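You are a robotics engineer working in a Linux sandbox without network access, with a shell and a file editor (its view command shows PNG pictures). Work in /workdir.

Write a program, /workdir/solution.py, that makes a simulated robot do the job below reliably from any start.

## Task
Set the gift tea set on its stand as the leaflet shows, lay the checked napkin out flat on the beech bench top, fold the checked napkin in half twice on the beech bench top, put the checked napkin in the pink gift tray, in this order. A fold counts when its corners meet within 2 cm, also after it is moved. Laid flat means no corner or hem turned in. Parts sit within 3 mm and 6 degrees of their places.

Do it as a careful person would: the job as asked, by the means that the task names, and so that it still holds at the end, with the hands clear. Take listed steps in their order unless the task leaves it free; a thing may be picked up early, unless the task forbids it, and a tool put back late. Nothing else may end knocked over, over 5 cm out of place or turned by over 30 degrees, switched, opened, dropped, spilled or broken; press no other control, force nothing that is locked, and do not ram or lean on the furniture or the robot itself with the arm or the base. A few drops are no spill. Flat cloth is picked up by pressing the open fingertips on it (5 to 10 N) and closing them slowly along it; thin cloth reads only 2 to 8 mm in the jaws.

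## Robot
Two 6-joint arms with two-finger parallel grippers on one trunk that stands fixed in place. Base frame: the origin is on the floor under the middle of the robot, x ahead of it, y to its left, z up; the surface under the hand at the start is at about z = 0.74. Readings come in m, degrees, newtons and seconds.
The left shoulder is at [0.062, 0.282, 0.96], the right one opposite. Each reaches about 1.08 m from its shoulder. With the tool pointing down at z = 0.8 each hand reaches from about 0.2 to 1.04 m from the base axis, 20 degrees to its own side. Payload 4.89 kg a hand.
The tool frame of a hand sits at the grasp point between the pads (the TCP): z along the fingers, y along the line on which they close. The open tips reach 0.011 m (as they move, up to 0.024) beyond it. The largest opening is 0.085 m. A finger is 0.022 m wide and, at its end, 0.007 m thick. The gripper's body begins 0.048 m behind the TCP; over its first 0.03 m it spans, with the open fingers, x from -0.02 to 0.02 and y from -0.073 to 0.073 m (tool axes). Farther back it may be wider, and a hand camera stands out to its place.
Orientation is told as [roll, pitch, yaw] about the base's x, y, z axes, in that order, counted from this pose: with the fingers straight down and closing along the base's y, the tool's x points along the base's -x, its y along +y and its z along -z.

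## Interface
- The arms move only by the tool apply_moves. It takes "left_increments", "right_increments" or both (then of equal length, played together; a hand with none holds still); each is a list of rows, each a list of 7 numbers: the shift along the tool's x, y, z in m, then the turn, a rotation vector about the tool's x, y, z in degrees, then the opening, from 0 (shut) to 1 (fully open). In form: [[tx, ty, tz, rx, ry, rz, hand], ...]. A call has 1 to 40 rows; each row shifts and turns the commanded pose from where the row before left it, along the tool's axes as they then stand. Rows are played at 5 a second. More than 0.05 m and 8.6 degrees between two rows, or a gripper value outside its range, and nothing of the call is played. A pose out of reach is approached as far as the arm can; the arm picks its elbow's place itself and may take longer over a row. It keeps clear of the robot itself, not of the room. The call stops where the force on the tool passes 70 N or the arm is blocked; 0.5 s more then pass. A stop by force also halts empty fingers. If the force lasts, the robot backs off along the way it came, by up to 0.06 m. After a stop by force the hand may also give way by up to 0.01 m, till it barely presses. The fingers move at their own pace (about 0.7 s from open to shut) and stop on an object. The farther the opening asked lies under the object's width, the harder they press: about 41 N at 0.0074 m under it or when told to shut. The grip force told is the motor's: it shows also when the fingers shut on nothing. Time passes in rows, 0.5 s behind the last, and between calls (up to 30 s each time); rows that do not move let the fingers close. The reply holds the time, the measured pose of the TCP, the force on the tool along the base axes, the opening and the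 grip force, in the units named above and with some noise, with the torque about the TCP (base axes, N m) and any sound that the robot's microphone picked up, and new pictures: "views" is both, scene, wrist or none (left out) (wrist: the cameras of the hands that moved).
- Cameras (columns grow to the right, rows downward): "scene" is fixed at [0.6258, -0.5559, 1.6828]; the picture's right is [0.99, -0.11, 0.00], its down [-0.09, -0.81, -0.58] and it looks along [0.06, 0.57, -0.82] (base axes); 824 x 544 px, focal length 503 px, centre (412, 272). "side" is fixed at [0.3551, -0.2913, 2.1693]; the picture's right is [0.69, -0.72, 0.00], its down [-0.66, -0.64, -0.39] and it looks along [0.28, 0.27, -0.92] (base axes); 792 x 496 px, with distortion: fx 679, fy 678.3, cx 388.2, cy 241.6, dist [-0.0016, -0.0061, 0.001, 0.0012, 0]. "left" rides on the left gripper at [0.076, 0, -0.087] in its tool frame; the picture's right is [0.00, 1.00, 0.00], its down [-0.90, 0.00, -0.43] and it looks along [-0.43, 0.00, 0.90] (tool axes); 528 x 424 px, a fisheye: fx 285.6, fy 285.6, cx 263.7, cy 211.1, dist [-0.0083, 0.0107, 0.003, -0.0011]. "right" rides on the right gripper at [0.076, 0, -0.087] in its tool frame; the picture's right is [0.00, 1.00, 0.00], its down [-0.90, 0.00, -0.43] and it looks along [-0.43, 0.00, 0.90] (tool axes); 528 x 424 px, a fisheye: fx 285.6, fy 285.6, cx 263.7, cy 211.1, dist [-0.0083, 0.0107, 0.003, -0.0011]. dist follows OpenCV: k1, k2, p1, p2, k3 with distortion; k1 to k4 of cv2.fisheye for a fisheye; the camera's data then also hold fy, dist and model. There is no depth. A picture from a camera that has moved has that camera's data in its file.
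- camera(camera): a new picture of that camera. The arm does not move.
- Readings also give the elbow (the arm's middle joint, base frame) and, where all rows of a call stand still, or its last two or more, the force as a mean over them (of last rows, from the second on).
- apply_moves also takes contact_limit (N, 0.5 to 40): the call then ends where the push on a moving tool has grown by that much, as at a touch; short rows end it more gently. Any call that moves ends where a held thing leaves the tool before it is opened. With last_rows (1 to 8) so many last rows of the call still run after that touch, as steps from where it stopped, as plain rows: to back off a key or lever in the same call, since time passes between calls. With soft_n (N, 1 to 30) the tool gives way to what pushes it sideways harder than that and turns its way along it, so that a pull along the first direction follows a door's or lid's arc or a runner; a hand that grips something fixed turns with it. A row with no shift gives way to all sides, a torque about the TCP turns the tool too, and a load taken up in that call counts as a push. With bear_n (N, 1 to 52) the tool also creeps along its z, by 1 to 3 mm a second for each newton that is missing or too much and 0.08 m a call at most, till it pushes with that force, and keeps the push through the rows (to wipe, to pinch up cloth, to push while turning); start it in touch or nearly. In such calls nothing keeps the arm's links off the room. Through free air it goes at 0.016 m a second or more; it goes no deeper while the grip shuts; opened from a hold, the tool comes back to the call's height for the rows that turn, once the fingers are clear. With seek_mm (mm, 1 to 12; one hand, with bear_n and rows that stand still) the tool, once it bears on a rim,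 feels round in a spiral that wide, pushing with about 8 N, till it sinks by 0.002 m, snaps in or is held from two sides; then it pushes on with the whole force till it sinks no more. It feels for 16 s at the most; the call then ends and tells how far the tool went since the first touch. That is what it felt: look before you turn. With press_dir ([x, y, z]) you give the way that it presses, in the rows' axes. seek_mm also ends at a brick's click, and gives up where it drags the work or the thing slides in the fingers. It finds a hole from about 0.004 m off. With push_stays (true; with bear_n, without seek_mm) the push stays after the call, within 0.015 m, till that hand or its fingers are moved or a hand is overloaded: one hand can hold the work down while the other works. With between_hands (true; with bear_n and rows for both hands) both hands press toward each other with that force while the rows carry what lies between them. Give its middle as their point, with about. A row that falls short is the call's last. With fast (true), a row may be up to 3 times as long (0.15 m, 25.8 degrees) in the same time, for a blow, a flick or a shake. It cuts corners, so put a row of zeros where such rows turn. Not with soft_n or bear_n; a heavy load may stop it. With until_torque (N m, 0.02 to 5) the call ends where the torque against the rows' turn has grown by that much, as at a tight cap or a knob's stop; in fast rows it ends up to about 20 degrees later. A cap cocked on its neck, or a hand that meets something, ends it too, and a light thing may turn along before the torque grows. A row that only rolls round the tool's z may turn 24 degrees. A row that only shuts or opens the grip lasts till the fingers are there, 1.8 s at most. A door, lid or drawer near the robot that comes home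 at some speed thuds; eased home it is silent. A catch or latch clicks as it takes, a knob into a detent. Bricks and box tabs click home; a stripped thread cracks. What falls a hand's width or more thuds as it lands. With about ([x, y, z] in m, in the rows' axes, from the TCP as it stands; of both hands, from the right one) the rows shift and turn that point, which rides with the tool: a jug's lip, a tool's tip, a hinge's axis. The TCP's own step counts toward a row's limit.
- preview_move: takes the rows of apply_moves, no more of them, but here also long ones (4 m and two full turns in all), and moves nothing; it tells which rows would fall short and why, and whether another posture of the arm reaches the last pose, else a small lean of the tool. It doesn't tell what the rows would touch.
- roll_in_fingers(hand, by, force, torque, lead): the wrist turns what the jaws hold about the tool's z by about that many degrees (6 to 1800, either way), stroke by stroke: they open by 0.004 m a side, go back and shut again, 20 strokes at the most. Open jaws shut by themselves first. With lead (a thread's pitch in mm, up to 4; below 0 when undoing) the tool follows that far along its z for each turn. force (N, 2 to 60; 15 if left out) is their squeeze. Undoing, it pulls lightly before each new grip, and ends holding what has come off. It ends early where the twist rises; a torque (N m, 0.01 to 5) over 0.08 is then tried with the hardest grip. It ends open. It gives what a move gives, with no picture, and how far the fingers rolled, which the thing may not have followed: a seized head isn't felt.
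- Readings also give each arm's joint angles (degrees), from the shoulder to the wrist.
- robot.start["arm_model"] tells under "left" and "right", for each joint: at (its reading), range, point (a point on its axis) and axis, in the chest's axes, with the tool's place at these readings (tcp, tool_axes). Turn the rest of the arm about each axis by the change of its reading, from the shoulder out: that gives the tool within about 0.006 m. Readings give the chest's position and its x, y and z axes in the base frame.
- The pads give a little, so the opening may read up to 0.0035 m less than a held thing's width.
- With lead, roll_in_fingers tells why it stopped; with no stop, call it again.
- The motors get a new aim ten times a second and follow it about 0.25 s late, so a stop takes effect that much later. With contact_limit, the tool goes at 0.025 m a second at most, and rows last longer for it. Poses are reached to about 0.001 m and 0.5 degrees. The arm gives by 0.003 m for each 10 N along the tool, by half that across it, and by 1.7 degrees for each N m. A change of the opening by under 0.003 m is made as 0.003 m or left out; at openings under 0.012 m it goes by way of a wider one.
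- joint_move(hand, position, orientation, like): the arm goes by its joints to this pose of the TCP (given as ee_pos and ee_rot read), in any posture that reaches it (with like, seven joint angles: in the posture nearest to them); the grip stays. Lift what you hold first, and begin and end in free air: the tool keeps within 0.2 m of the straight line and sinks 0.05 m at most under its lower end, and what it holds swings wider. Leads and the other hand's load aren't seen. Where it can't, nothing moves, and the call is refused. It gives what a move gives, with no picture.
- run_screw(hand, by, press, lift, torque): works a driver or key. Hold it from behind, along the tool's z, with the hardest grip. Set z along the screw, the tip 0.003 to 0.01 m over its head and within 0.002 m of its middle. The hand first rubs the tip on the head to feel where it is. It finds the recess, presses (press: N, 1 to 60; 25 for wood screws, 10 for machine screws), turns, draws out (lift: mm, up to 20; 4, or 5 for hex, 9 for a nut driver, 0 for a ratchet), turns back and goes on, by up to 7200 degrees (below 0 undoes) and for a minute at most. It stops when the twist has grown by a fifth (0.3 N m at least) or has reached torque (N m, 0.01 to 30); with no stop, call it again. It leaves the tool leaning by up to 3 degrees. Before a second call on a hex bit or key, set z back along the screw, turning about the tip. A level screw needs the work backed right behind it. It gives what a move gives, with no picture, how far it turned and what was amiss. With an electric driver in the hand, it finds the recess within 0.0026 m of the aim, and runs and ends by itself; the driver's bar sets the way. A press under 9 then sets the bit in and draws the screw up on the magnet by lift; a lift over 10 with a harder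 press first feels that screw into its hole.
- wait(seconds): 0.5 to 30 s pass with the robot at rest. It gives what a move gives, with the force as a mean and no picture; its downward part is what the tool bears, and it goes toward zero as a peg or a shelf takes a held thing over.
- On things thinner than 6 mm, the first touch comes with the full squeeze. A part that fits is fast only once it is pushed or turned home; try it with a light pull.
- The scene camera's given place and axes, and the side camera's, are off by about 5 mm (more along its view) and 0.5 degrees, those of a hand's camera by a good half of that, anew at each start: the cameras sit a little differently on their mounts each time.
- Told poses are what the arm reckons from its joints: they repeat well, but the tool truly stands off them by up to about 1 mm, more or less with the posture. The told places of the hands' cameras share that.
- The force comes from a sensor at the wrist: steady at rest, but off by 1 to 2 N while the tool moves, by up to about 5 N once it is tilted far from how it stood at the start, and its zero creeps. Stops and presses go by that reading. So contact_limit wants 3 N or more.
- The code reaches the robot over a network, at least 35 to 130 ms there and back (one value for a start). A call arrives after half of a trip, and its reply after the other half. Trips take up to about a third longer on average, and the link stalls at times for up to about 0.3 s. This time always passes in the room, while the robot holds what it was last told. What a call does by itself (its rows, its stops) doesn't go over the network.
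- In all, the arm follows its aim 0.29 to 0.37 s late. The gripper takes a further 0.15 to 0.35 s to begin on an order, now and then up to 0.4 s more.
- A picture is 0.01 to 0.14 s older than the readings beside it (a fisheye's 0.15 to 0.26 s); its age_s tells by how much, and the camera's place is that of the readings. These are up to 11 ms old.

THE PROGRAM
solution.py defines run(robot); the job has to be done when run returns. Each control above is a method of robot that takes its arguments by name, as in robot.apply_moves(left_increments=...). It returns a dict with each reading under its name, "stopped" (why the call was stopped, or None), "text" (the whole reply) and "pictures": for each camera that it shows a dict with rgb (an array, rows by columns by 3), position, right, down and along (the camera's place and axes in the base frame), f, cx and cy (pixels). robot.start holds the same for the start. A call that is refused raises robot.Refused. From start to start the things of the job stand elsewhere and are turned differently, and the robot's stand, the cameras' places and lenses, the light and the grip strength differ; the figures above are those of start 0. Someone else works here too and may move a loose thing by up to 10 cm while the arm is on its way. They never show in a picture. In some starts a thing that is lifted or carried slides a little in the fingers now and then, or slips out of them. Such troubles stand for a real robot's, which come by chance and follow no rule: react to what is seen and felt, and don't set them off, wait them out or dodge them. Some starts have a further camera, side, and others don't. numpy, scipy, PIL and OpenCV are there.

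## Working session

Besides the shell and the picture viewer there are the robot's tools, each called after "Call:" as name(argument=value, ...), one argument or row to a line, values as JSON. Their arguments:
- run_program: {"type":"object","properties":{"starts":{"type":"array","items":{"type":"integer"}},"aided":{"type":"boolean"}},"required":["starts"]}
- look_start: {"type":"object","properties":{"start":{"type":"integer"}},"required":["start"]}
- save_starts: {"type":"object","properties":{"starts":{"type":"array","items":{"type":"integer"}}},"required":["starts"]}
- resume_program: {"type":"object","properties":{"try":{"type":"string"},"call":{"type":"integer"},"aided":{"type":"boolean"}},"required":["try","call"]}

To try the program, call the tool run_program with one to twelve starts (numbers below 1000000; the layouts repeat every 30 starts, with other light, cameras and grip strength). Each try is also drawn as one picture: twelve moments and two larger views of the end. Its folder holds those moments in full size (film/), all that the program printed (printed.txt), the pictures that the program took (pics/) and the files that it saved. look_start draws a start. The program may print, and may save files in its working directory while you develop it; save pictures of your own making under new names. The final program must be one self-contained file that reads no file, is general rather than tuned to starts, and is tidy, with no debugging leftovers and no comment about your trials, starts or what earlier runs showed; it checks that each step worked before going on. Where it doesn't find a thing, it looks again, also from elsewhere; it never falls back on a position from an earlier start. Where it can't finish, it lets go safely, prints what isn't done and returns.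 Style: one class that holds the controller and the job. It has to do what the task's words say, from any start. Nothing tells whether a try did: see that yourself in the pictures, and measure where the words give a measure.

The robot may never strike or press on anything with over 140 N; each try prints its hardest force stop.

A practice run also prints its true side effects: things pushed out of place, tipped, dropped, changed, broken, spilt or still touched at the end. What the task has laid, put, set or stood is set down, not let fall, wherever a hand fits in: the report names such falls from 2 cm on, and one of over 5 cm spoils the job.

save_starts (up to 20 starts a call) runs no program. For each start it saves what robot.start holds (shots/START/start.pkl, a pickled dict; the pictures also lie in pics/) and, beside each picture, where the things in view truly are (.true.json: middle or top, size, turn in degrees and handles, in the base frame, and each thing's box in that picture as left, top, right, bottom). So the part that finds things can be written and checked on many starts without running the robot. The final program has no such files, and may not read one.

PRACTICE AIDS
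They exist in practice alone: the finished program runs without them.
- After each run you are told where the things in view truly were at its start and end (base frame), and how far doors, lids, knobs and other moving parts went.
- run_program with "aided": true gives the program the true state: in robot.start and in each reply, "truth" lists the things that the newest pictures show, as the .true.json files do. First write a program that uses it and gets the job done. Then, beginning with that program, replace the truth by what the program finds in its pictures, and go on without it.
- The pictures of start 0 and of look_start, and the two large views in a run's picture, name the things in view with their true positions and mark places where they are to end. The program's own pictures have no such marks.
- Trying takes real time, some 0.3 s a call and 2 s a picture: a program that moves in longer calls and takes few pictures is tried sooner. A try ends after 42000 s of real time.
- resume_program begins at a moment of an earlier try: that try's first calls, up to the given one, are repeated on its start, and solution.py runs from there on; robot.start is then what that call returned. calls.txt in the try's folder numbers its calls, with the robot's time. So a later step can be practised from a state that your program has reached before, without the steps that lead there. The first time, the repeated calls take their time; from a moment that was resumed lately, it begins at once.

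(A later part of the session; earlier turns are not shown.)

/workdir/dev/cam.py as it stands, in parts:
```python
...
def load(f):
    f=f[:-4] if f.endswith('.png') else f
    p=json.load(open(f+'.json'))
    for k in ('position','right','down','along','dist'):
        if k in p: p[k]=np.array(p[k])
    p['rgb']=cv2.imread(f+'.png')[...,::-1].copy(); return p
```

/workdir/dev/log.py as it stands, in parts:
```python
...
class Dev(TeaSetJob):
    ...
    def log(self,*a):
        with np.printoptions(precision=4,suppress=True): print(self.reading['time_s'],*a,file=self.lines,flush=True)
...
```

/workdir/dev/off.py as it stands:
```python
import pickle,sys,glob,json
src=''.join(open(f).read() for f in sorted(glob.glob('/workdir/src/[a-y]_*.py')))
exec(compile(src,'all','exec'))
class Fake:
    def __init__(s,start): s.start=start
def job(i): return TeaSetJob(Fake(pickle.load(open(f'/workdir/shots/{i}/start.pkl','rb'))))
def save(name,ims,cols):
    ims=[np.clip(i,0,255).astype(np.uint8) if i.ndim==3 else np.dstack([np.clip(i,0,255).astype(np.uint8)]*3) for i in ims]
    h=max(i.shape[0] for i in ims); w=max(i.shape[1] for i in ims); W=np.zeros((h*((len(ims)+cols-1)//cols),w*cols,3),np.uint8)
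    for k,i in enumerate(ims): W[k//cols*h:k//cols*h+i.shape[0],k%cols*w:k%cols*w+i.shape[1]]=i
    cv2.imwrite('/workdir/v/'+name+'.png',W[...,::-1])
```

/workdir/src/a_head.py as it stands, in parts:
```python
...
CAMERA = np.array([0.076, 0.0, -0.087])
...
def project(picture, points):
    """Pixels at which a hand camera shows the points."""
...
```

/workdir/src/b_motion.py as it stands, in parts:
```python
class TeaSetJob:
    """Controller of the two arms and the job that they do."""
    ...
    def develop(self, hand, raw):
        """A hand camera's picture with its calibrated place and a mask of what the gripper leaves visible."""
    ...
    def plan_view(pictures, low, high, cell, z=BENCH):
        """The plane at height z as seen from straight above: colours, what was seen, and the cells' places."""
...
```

Call:
run_program(
  starts=[0,3,4,7,8,11,19,24,25,22],
  aided=true,
)

```text
start 0: the program ran to its end; ended at 80 s after 49 calls; force stops 0; side effects: none; picture: runs/021_start0/film.png
truly, at the start (base frame, m): tea set stand middle [0.565, 0.295, 0.747], turned -86.0 degrees; gift teapot middle [0.808, 0.175, 0.757], turned 9.0 degrees; coiled teapot lid middle [0.752, 0.293, 0.759], turned -90.0 degrees; gift teacup middle [0.757, 0.474, 0.756], turned 49.0 degrees; gift teacup middle [0.673, 0.411, 0.764], turned -32.0 degrees; gift teacup middle [0.68, 0.241, 0.764], turned -102.0 degrees; gift teacup middle [0.789, 0.416, 0.764], turned 83.0 degrees; checked napkin middle [0.654, 0.094, 0.761], its own corners [[0.59, 0.073, 0.74], [0.684, 0.013, 0.745], [0.765, 0.105, 0.741], [0.559, 0.181, 0.741]], 34% lying open; beech bench top top [0.83, 0.245, 0.74], turned -90.0 degrees; tray top [0.625, -0.258, 0.744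], turned -87.0 degrees; pink gift tray middle [0.625, -0.258, 0.751], turned -87.0 degrees; board of tea things middle [0.72, 0.345, 0.746], turned -90.0 degrees
truly, at the end (base frame, m): tea set stand middle [0.565, 0.295, 0.747], turned -86.0 degrees; gift teapot middle [0.808, 0.175, 0.757], turned 9.0 degrees; coiled teapot lid middle [0.752, 0.293, 0.759], turned -90.0 degrees; gift teacup middle [0.757, 0.474, 0.756], turned 49.0 degrees; gift teacup middle [0.673, 0.411, 0.764], turned -32.0 degrees; gift teacup middle [0.68, 0.241, 0.764], turned -102.0 degrees; gift teacup middle [0.789, 0.416, 0.764], turned 83.0 degrees; checked napkin middle [0.654, 0.094, 0.761], its own corners [[0.59, 0.073, 0.74], [0.684, 0.013, 0.745], [0.765, 0.105, 0.741], [0.559, 0.181, 0.741]], 34% lying open; beech bench top top [0.83, 0.245, 0.74], turned -90.0 degrees; tray top [0.625, -0.258, 0.744], turned -87.0 degrees; board of tea things middle [0.72, 0.345, 0.746], turned -90.0 degrees; tea set leaflet middle [1.048, 0.221, 0.873], turned -77.0 degrees; pink gift tray middle [0.625, -0.258, 0.751], turned -87.0 degrees

start 3: the program ran to its end; ended at 82 s after 49 calls; force stops 0; side effects: none; picture: runs/021_start3/film.png
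truly, at the start (base frame, m): tea set stand middle [0.435, 0.298, 0.747], turned -100.0 degrees; gift teapot middle [0.568, 0.258, 0.777], turned 143.0 degrees; coiled teapot lid middle [0.67, 0.167, 0.752], turned -143.0 degrees; gift teacup middle [0.584, 0.383, 0.764], turned -90.0 degrees; gift teacup middle [0.584, 0.325, 0.764], turned -90.0 degrees; gift teacup middle [0.679, 0.24, 0.764], turned -71.0 degrees; gift teacup middle [0.556, 0.166, 0.756], turned -141.0 degrees; checked napkin middle [0.624, 0.056, 0.756], its own corners [[0.549, 0.047, 0.741], [0.661, -0.007, 0.741], [0.733, 0.07, 0.741], [0.557, 0.153, 0.741]], 28% lying open; beech bench top top [0.73, 0.195, 0.74], turned -90.0 degrees; tray top [0.536, -0.187, 0.744], turned -66.0 degrees; board of tea things middle [0.62, 0.295, 0.746], turned -90.0 degrees; pink gift tray middle [0.536, -0.187, 0.751], turned -66.0 degrees; tea set leaflet middle [0.948, 0.191, 0.873], turned -86.0 degrees
truly, at the end (base frame, m): tea set stand middle [0.435, 0.298, 0.747], turned -100.0 degrees; gift teapot middle [0.568, 0.258, 0.777], turned 143.0 degrees; coiled teapot lid middle [0.67, 0.167, 0.752], turned -143.0 degrees; gift teacup middle [0.584, 0.383, 0.764], turned -90.0 degrees; gift teacup middle [0.584, 0.325, 0.764], turned -90.0 degrees; gift teacup middle [0.679, 0.24, 0.764], turned -71.0 degrees; gift teacup middle [0.556, 0.166, 0.756], turned -141.0 degrees; checked napkin middle [0.624, 0.056, 0.756], its own corners [[0.549, 0.047, 0.741], [0.661, -0.007, 0.741], [0.733, 0.07, 0.741], [0.557, 0.153, 0.741]], 28% lying open; beech bench top top [0.73, 0.195, 0.74], turned -90.0 degrees; tray top [0.536, -0.187, 0.744], turned -66.0 degrees; board of tea things middle [0.62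, 0.295, 0.746], turned -90.0 degrees; pink gift tray middle [0.536, -0.187, 0.751], turned -66.0 degrees; tea set leaflet middle [0.948, 0.191, 0.873], turned -86.0 degrees

start 4: the program ran to its end; ended at 81 s after 49 calls; force stops 0; side effects: none; picture: runs/021_start4/film.png
truly, at the start (base frame, m): tea set stand middle [0.485, 0.252, 0.747], turned 118.0 degrees; gift teapot middle [0.679, 0.384, 0.777], turned 57.0 degrees; coiled teapot lid middle [0.776, 0.316, 0.748], turned 115.0 degrees; gift teacup middle [0.593, 0.487, 0.752], turned -177.0 degrees; gift teacup middle [0.706, 0.474, 0.756], turned 44.0 degrees; gift teacup middle [0.62, 0.27, 0.764], turned -12.0 degrees; gift teacup middle [0.766, 0.24, 0.752], turned 98.0 degrees; checked napkin middle [0.71, 0.069, 0.756], its own corners [[0.611, 0.043, 0.744], [0.758, 0.027, 0.744], [0.8, 0.046, 0.741], [0.634, 0.165, 0.741]], 32% lying open; beech bench top top [0.78, 0.245, 0.74], turned -90.0 degrees; tray top [0.562, -0.121, 0.744], turned -101.0 degrees; pink gift tray middle [0.562, -0.121, 0.751], turned -101.0 degrees; board of tea things middle [0.67, 0.345, 0.746], turned -90.0 degrees; tea set leaflet middle [0.989, 0.289, 0.873], turned -100.0 degrees
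truly, at the end (base frame, m): tea set stand middle [0.485, 0.252, 0.747], turned 118.0 degrees; gift teapot middle [0.679, 0.384, 0.777], turned 57.0 degrees; coiled teapot lid middle [0.776, 0.316, 0.748], turned 115.0 degrees; gift teacup middle [0.593, 0.487, 0.752], turned -177.0 degrees; gift teacup middle [0.706, 0.474, 0.756], turned 44.0 degrees; gift teacup middle [0.62, 0.27, 0.764], turned -12.0 degrees; gift teacup middle [0.766, 0.24, 0.752], turned 98.0 degrees; checked napkin middle [0.71, 0.069, 0.756], its own corners [[0.611, 0.043, 0.744], [0.758, 0.027, 0.744], [0.8, 0.046, 0.741], [0.634, 0.165, 0.741]], 32% lying open; beech bench top top [0.78, 0.245, 0.74], turned -90.0 degrees; tray top [0.562, -0.121, 0.744], turned -101.0 degrees; board of tea things middle [0.67, 0.345, 0.746], turned -90.0 degrees; tea set leaflet middle [0.989, 0.289, 0.873], turned -100.0 degrees; pink gift tray middle [0.562, -0.121, 0.751], turned -101.0 degrees

start 7: the program ran to its end; ended at 84 s after 49 calls; force stops 0; side effects: none; picture: runs/021_start7/film.png
truly, at the start (base frame, m): tea set stand middle [0.527, 0.438, 0.747], turned -99.0 degrees; gift teapot middle [0.864, 0.465, 0.761], turned -101.0 degrees; coiled teapot lid middle [0.826, 0.341, 0.748], turned -32.0 degrees; gift teacup middle [0.637, 0.512, 0.757], turned 57.0 degrees; gift teacup middle [0.789, 0.286, 0.764], turned 132.0 degrees; gift teacup middle [0.669, 0.371, 0.764], turned -177.0 degrees; gift teacup middle [0.745, 0.34, 0.764], turned -179.0 degrees; checked napkin middle [0.661, 0.104, 0.758], its own corners [[0.612, 0.091, 0.743], [0.716, 0.054, 0.741], [0.759, 0.141, 0.741], [0.572, 0.182, 0.741]], 27% lying open; beech bench top top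 [0.83, 0.295, 0.74], turned -90.0 degrees; tray top [0.655, -0.167, 0.744], turned -84.0 degrees; pink gift tray middle [0.655, -0.167, 0.751], turned -84.0 degrees; board of tea things middle [0.72, 0.395, 0.746], turned -90.0 degrees
truly, at the end (base frame, m): tea set stand middle [0.527, 0.438, 0.747], turned -99.0 degrees; gift teapot middle [0.864, 0.465, 0.761], turned -101.0 degrees; coiled teapot lid middle [0.826, 0.341, 0.748], turned -32.0 degrees; gift teacup middle [0.637, 0.512, 0.757], turned 57.0 degrees; gift teacup middle [0.789, 0.286, 0.764], turned 132.0 degrees; gift teacup middle [0.669, 0.371, 0.764], turned -177.0 degrees; gift teacup middle [0.745, 0.34, 0.764], turned -179.0 degrees; checked napkin middle [0.661, 0.104, 0.758], its own corners [[0.612, 0.091, 0.743], [0.716, 0.054, 0.741], [0.759, 0.141, 0.741], [0.572, 0.182, 0.741]], 27% lying open; beech bench top top [0.83, 0.295, 0.74], turned -90.0 degrees; tray top [0.655, -0.167, 0.744], turned -84.0 degrees; board of tea things middle [0.72, 0.395, 0.746], turned -90.0 degrees; tea set leaflet middle [1.044, 0.206, 0.873], turned -70.0 degrees; pink gift tray middle [0.655, -0.167, 0.751], turned -84.0 degrees

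start 8: the program ran to its end; ended at 83 s after 49 calls; force stops 0; side effects: none; picture: runs/021_start8/film.png
truly, at the start (base frame, m): tea set stand middle [0.513, 0.282, 0.747], turned -96.0 degrees; gift teapot middle [0.724, 0.485, 0.757], turned -6.0 degrees; coiled teapot lid middle [0.702, 0.293, 0.759], turned -90.0 degrees; gift teacup middle [0.716, 0.381, 0.764], turned 172.0 degrees; gift teacup middle [0.733, 0.2, 0.752], turned 6.0 degrees; gift teacup middle [0.634, 0.317, 0.764], turned -90.0 degrees; gift teacup middle [0.606, 0.456, 0.764], turned -9.0 degrees; checked napkin middle [0.615, 0.037, 0.76], its own corners [[0.546, 0.025, 0.741], [0.652, -0.023, 0.763], [0.72, 0.058, 0.741], [0.566, 0.134, 0.741]], 24% lying open; beech bench top top [0.78, 0.245, 0.74], turned -90.0 degrees; tray top [0.541, -0.208, 0.744], turned -109.0 degrees; pink gift tray middle [0.541, -0.208, 0.751], turned -109.0 degrees; board of tea things middle [0.67, 0.345, 0.746], turned -90.0 degrees
truly, at the end (base frame, m): tea set stand middle [0.513, 0.282, 0.747], turned -96.0 degrees; gift teapot middle [0.724, 0.485, 0.757], turned -6.0 degrees; coiled teapot lid middle [0.702, 0.293, 0.759], turned -90.0 degrees; gift teacup middle [0.716, 0.381, 0.764], turned 172.0 degrees; gift teacup middle [0.733, 0.2, 0.752], turned 6.0 degrees; gift teacup middle [0.634, 0.317, 0.764], turned -90.0 degrees; gift teacup middle [0.606, 0.456, 0.764], turned -9.0 degrees; checked napkin middle [0.615, 0.037, 0.76], its own corners [[0.546, 0.025, 0.741], [0.652, -0.023, 0.763], [0.72, 0.058, 0.741], [0.566, 0.134, 0.741]], 24% lying open; beech bench top top [0.78, 0.245, 0.74], turned -90.0 degrees; tray top [0.541, -0.208, 0.744],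 turned -109.0 degrees; board of tea things middle [0.67, 0.345, 0.746], turned -90.0 degrees; pink gift tray middle [0.541, -0.208, 0.751], turned -109.0 degrees

start 11: the program ran to its end; ended at 82 s after 49 calls; force stops 0; side effects: none; picture: runs/021_start11/film.png
truly, at the start (base frame, m): tea set stand middle [0.547, 0.324, 0.747], turned 89.0 degrees; gift teapot middle [0.771, 0.421, 0.777], turned 100.0 degrees; coiled teapot lid middle [0.752, 0.293, 0.759], turned -90.0 degrees; gift teacup middle [0.721, 0.472, 0.756], turned 45.0 degrees; gift teacup middle [0.748, 0.247, 0.764], turned 176.0 degrees; gift teacup middle [0.651, 0.456, 0.764], turned 143.0 degrees; gift teacup middle [0.684, 0.259, 0.764], turned -90.0 degrees; checked napkin middle [0.725, 0.069, 0.757], its own corners [[0.648, 0.063, 0.742], [0.753, 0.003, 0.742], [0.857, 0.048, 0.741], [0.661, 0.177, 0.741]], 31% lying open; beech bench top top [0.83, 0.245, 0.74], turned -90.0 degrees; tray top [0.624, -0.191, 0.744], turned -121.0 degrees; pink gift tray middle [0.624, -0.191, 0.751], turned -121.0 degrees; board of tea things middle [0.72, 0.345, 0.746], turned -90.0 degrees
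truly, at the end (base frame, m): tea set stand middle [0.547, 0.324, 0.747], turned 89.0 degrees; gift teapot middle [0.771, 0.421, 0.777], turned 100.0 degrees; coiled teapot lid middle [0.752, 0.293, 0.759], turned -90.0 degrees; gift teacup middle [0.721, 0.472, 0.756], turned 45.0 degrees; gift teacup middle [0.748, 0.247, 0.764], turned 176.0 degrees; gift teacup middle [0.651, 0.456, 0.764], turned 144.0 degrees; gift teacup middle [0.713, 0.327, 0.764], turned -89.0 degrees; checked napkin middle [0.725, 0.069, 0.757], its own corners [[0.648, 0.063, 0.742], [0.753, 0.003, 0.742], [0.857, 0.048, 0.741], [0.661, 0.177, 0.741]], 31% lying open; beech bench top top [0.83, 0.245, 0.74], turned -90.0 degrees; tray top [0.624, -0.191, 0.744], turned -121.0 degrees; board of tea things middle [0.72, 0.345, 0.746], turned -90.0 degrees; tea set leaflet middle [1.041, 0.246, 0.873], turned -80.0 degrees; pink gift tray middle [0.624, -0.191, 0.751], turned -121.0 degrees

start 19: the program ran to its end; ended at 82 s after 49 calls; force stops 0; side effects: none; picture: runs/021_start19/film.png
truly, at the start (base frame, m): tea set stand middle [0.37, 0.16, 0.747], turned -87.0 degrees; gift teapot middle [0.672, 0.07, 0.756], turned 71.0 degrees; coiled teapot lid middle [0.602, 0.143, 0.759], turned -90.0 degrees; gift teacup middle [0.601, 0.212, 0.764], turned -160.0 degrees; gift teacup middle [0.533, 0.206, 0.764], turned -1.0 degrees; gift teacup middle [0.651, 0.316, 0.758], turned -141.0 degrees; gift teacup middle [0.534, 0.142, 0.764], turned -44.0 degrees; checked napkin middle [0.527, -0.059, 0.76], its own corners [[0.471, -0.066, 0.741], [0.57, -0.075, 0.741], [0.639, -0.041, 0.741], [0.446, 0.038, 0.741]], 28% lying open; beech bench top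 top [0.68, 0.095, 0.74], turned -90.0 degrees; tray top [0.482, -0.384, 0.744], turned -82.0 degrees; board of tea things middle [0.57, 0.195, 0.746], turned -90.0 degrees; tea set leaflet middle [0.872, 0.0, 0.873], turned -104.0 degrees; pink gift tray middle [0.482, -0.384, 0.751], turned -82.0 degrees
truly, at the end (base frame, m): tea set stand middle [0.37, 0.16, 0.747], turned -87.0 degrees; gift teapot middle [0.672, 0.07, 0.756], turned 71.0 degrees; coiled teapot lid middle [0.602, 0.143, 0.759], turned -90.0 degrees; gift teacup middle [0.601, 0.212, 0.764], turned -160.0 degrees; gift teacup middle [0.533, 0.206, 0.764], turned -1.0 degrees; gift teacup middle [0.651, 0.316, 0.758], turned -141.0 degrees; gift teacup middle [0.534, 0.142, 0.764], turned -44.0 degrees; checked napkin middle [0.527, -0.059, 0.76], its own corners [[0.471, -0.066, 0.741], [0.57, -0.075, 0.741], [0.639, -0.041, 0.741], [0.446, 0.038, 0.741]], 28% lying open; beech bench top top [0.68, 0.095, 0.74], turned -90.0 degrees; tray top [0.482, -0.384, 0.744], turned -82.0 degrees; board of tea things middle [0.57, 0.195, 0.746], turned -90.0 degrees; pink gift tray middle [0.482, -0.384, 0.751], turned -82.0 degrees; tea set leaflet middle [0.872, 0.0, 0.873], turned -104.0 degrees

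start 24: the program ran to its end; ended at 82 s after 49 calls; force stops 0; side effects: none; picture: runs/021_start24/film.png
truly, at the start (base frame, m): tea set stand middle [0.536, 0.322, 0.747], turned 58.0 degrees; gift teapot middle [0.759, 0.503, 0.758], turned 4.0 degrees; coiled teapot lid middle [0.752, 0.293, 0.759], turned -90.0 degrees; gift teacup middle [0.639, 0.463, 0.758], turned 51.0 degrees; gift teacup middle [0.743, 0.349, 0.764], turned 95.0 degrees; gift teacup middle [0.684, 0.41, 0.764], turned 173.0 degrees; gift teacup middle [0.739, 0.237, 0.764], turned -19.0 degrees; checked napkin middle [0.656, 0.107, 0.758], its own corners [[0.598, 0.101, 0.741], [0.677, 0.03, 0.743], [0.755, 0.092, 0.741], [0.591, 0.214, 0.741]], 29% lying open; beech bench top top [0.83, 0.245, 0.74], turned -90.0 degrees; tray top [0.621, -0.122, 0.744], turned -100.0 degrees; pink gift tray middle [0.621, -0.122, 0.751], turned -100.0 degrees; board of tea things middle [0.72, 0.345, 0.746], turned -90.0 degrees
truly, at the end (base frame, m): tea set stand middle [0.536, 0.322, 0.747], turned 58.0 degrees; gift teapot middle [0.759, 0.503, 0.758], turned 4.0 degrees; coiled teapot lid middle [0.752, 0.293, 0.759], turned -90.0 degrees; gift teacup middle [0.639, 0.463, 0.758], turned 51.0 degrees; gift teacup middle [0.743, 0.349, 0.764], turned 95.0 degrees; gift teacup middle [0.684, 0.41, 0.764], turned 173.0 degrees; gift teacup middle [0.739, 0.237, 0.764], turned -19.0 degrees; checked napkin middle [0.656, 0.107, 0.758], its own corners [[0.598, 0.101, 0.741], [0.677, 0.03, 0.743], [0.755, 0.092, 0.741], [0.591, 0.214, 0.741]], 29% lying open; beech bench top top [0.83, 0.245, 0.74], turned -90.0 degrees; tray top [0.621, -0.122, 0.744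], turned -100.0 degrees; board of tea things middle [0.72, 0.345, 0.746], turned -90.0 degrees; tea set leaflet middle [1.052, 0.262, 0.873], turned -79.0 degrees; pink gift tray middle [0.621, -0.122, 0.751], turned -100.0 degrees

start 25: the program ran to its end; ended at 82 s after 49 calls; force stops 0; side effects: none; picture: runs/021_start25/film.png
truly, at the start (base frame, m): tea set stand middle [0.497, 0.329, 0.747], turned -74.0 degrees; gift teapot middle [0.717, 0.409, 0.777], turned -6.0 degrees; coiled teapot lid middle [0.702, 0.343, 0.759], turned -90.0 degrees; gift teacup middle [0.733, 0.521, 0.758], turned -39.0 degrees; gift teacup middle [0.634, 0.425, 0.764], turned -90.0 degrees; gift teacup middle [0.634, 0.367, 0.764], turned -90.0 degrees; gift teacup middle [0.587, 0.485, 0.757], turned -62.0 degrees; checked napkin middle [0.652, 0.143, 0.757], its own corners [[0.586, 0.147, 0.741], [0.7, 0.094, 0.744], [0.76, 0.119, 0.741], [0.587, 0.24, 0.741]], 29% lying open; beech bench top top [0.78, 0.295, 0.74], turned -90.0 degrees; tray top [0.589, -0.106, 0.744], turned -98.0 degrees; pink gift tray middle [0.589, -0.106, 0.751], turned -98.0 degrees; board of tea things middle [0.67, 0.395, 0.746], turned -90.0 degrees
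truly, at the end (base frame, m): tea set stand middle [0.497, 0.329, 0.747], turned -74.0 degrees; gift teapot middle [0.717, 0.409, 0.777], turned -6.0 degrees; coiled teapot lid middle [0.702, 0.343, 0.759], turned -90.0 degrees; gift teacup middle [0.733, 0.521, 0.758], turned -39.0 degrees; gift teacup middle [0.634, 0.425, 0.764], turned -90.0 degrees; gift teacup middle [0.634, 0.367, 0.764], turned -90.0 degrees; gift teacup middle [0.587, 0.485, 0.757], turned -62.0 degrees; checked napkin middle [0.652, 0.143, 0.757], its own corners [[0.586, 0.147, 0.741], [0.7, 0.094, 0.744], [0.76, 0.119, 0.741], [0.587, 0.24, 0.741]], 29% lying open; beech bench top top [0.78, 0.295, 0.74], turned -90.0 degrees; tray top [0.589, -0.106, 0.744], turned -98.0 degrees; board of tea things middle [0.67, 0.395, 0.746], turned -90.0 degrees; tea set leaflet middle [0.997, 0.34, 0.873], turned -104.0 degrees

start 22: the program ran to its end; ended at 84 s after 49 calls; force stops 0; side effects: none; picture: runs/021_start22/film.png
truly, at the start (base frame, m): tea set stand middle [0.372, 0.241, 0.747], turned -76.0 degrees; gift teapot middle [0.591, 0.231, 0.777], turned -86.0 degrees; coiled teapot lid middle [0.597, 0.146, 0.759], turned -86.0 degrees; gift teacup middle [0.496, 0.302, 0.764], turned -134.0 degrees; gift teacup middle [0.597, 0.085, 0.764], turned 23.0 degrees; gift teacup middle [0.6, 0.3, 0.764], turned -75.0 degrees; gift teacup middle [0.467, 0.138, 0.752], turned -78.0 degrees; checked napkin middle [0.54, -0.134, 0.76], its own corners [[0.451, -0.153, 0.746], [0.564, -0.163, 0.748], [0.617, -0.162, 0.741], [0.476, -0.044, 0.741]], 26% lying open; beech bench top top [0.68, 0.095, 0.74], turned -90.0 degrees; tray top [0.445, -0.364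, 0.744], turned -109.0 degrees; board of tea things middle [0.561, 0.196, 0.746], turned -86.0 degrees; pink gift tray middle [0.445, -0.364, 0.751], turned -109.0 degrees; tea set leaflet middle [0.874, 0.099, 0.873], turned -89.0 degrees
truly, at the end (base frame, m): tea set stand middle [0.372, 0.241, 0.747], turned -76.0 degrees; gift teapot middle [0.591, 0.231, 0.777], turned -86.0 degrees; coiled teapot lid middle [0.597, 0.146, 0.759], turned -86.0 degrees; gift teacup middle [0.496, 0.302, 0.764], turned -134.0 degrees; gift teacup middle [0.597, 0.085, 0.764], turned 23.0 degrees; gift teacup middle [0.6, 0.3, 0.764], turned -75.0 degrees; gift teacup middle [0.467, 0.138, 0.752], turned -78.0 degrees; checked napkin middle [0.54, -0.134, 0.76], its own corners [[0.451, -0.153, 0.746], [0.564, -0.163, 0.748], [0.617, -0.162, 0.741], [0.476, -0.044, 0.741]], 26% lying open; beech bench top top [0.68, 0.095, 0.74], turned -90.0 degrees; tray top [0.445, -0.364, 0.744], turned -109.0 degrees; board of tea things middle [0.561, 0.196, 0.746], turned -86.0 degrees; pink gift tray middle [0.445, -0.364, 0.751], turned -109.0 degrees; tea set leaflet middle [0.874, 0.099, 0.873], turned -89.0 degrees
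```

```bash
cd /workdir; cat >> dev/off.py <<'E'
def shots(run):
    S=pickle.load(open(f'/workdir/runs/{run}/shots.pkl','rb')); j=TeaSetJob(Fake(S[0]['reading'])); out=[]
    for s in S:
        j.reading=s['reading']; j.mount[s['hand']]=s['mount']; raw={**s['raw'],'rgb':cv2.imdecode(s['raw']['rgb'],1)}
        p=j.develop(s['hand'],raw); p.update(tag=s['tag'],truth=s['truth'],by=s.get('by'),reading=s['reading']); out.append(p)
    return j,out
R21=['021_start%d'%i for i in (0,3,4,7,8,11,19,24,25,22)]
def target(p,D=0.165): t,A=p['tool']; return t+A@(CAMERA+D*np.array([-0.259,0,0.966]))
def crop(p,c,r=50,s=2):
    u,v=project(p,np.array(c,float)); return cv2.resize(cv2.getRectSubPix(p['rgb'],(2*r,2*r),(float(u),float(v))),None,fx=s,fy=s,interpolation=cv2.INTER_CUBIC)
E
python3 - <<'E'
exec(open('dev/off.py').read())
ims=[]
for r,ks in (('021_start0',(0,1,2)),('021_start4',(0,1,2)),('021_start7',(0,1)),('021_start3',(1,)),('021_start11',(0,2,3)),('021_start25',(0,3))):
    j,P=shots(r)
    for k in ks:
        ims+=[crop(p,target(p),r=56 if k==0 else 37,s=2 if k==0 else 3) for p in P if p['tag']=='part%d'%k]
save('a',ims,6)
E
```

```text
(no output)
```

View /workdir/v/a.png

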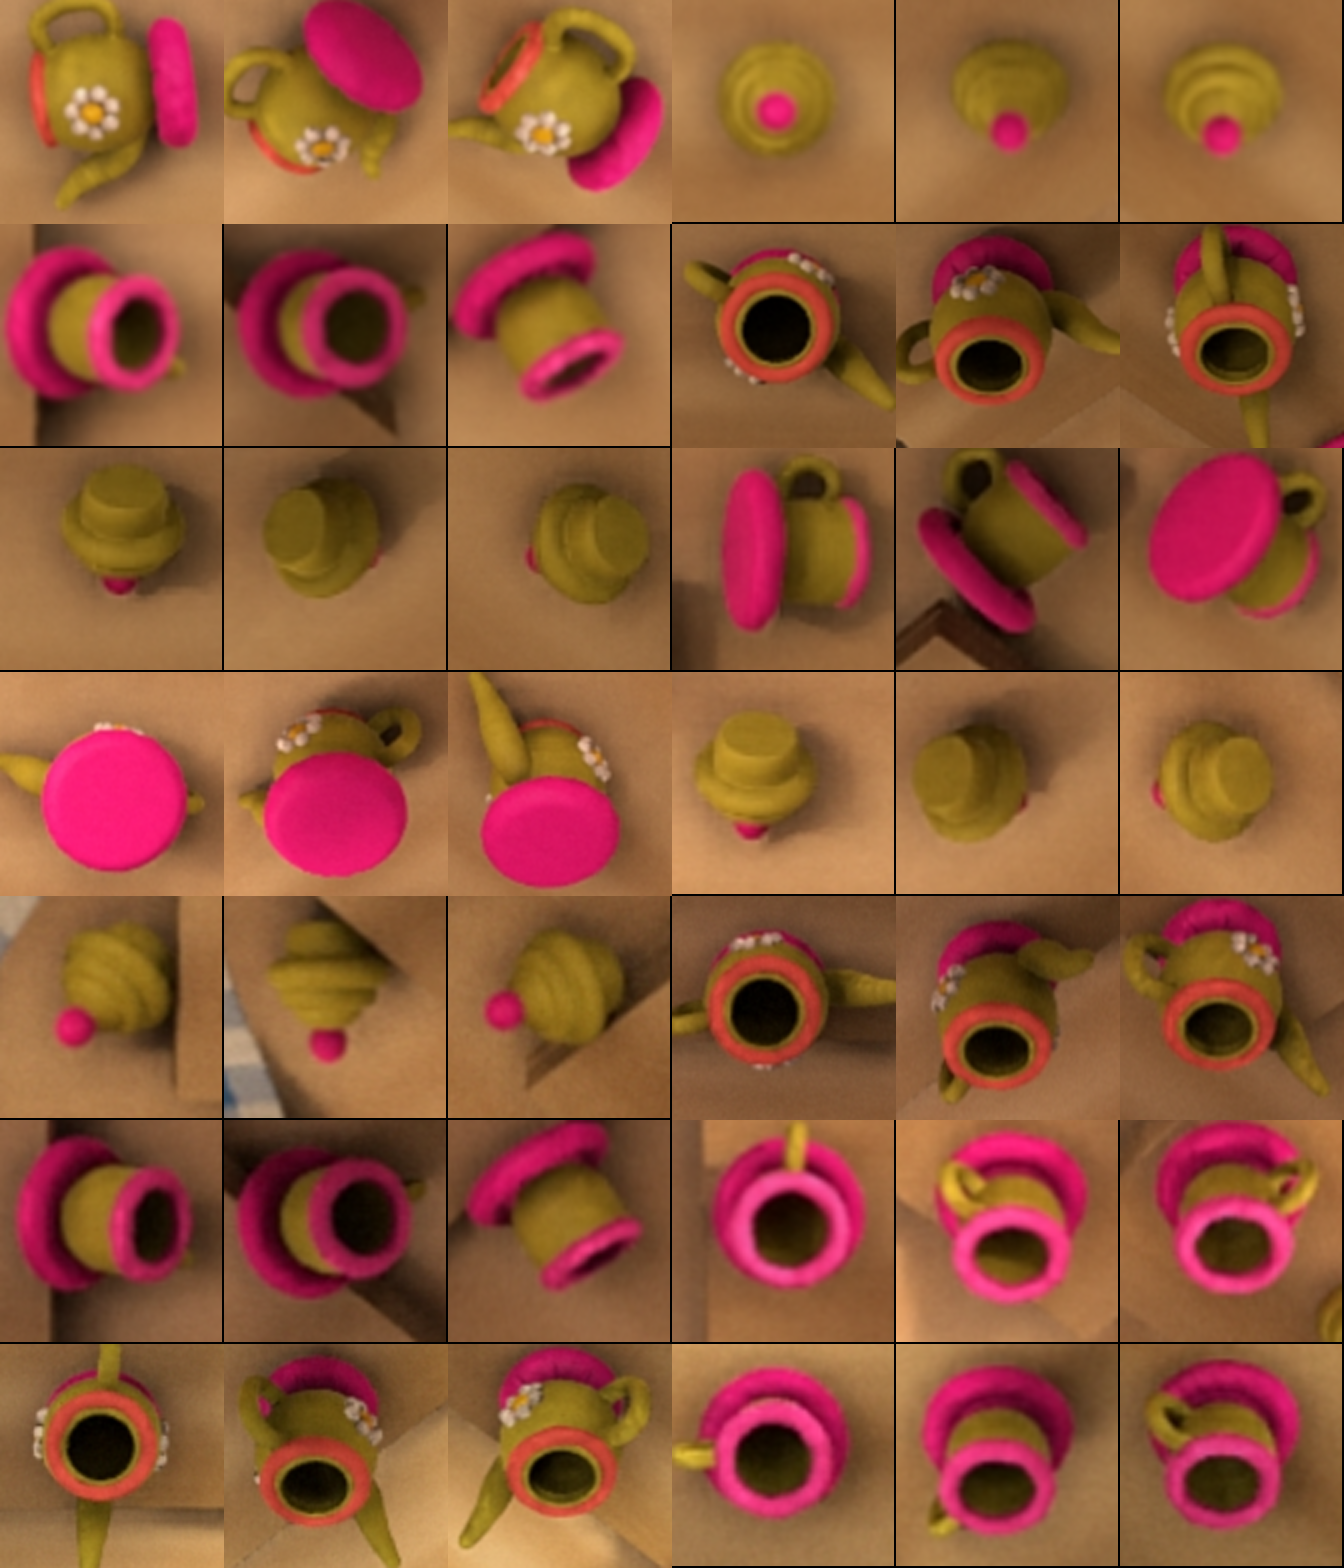

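```bash
cd /workdir; python3 - <<'E'
exec(open('dev/off.py').read())
ims=[]
for r in ('021_start7','021_start11','021_start24','021_start25'):
    j,P=shots(r); S=[p for p in P if p['tag']=='survey']
    im,seen,pl=j.plan_view(S,(0.25,-0.6),(1.1,0.7),0.003); im=im[::-1,::-1]
    f=cv2.GaussianBlur(im,(0,0),0.7)+4; g=np.log(f[...,1]/f[...,0]); b=np.log(f[...,2]/f[...,0]); g-=np.median(g[seen[::-1,::-1]]); b-=np.median(b[seen[::-1,::-1]])
    ims+=[im,128+b*200,128+(g-0.45*b)*600]
save('a',ims,3)
E
```

```text
(no output)
```

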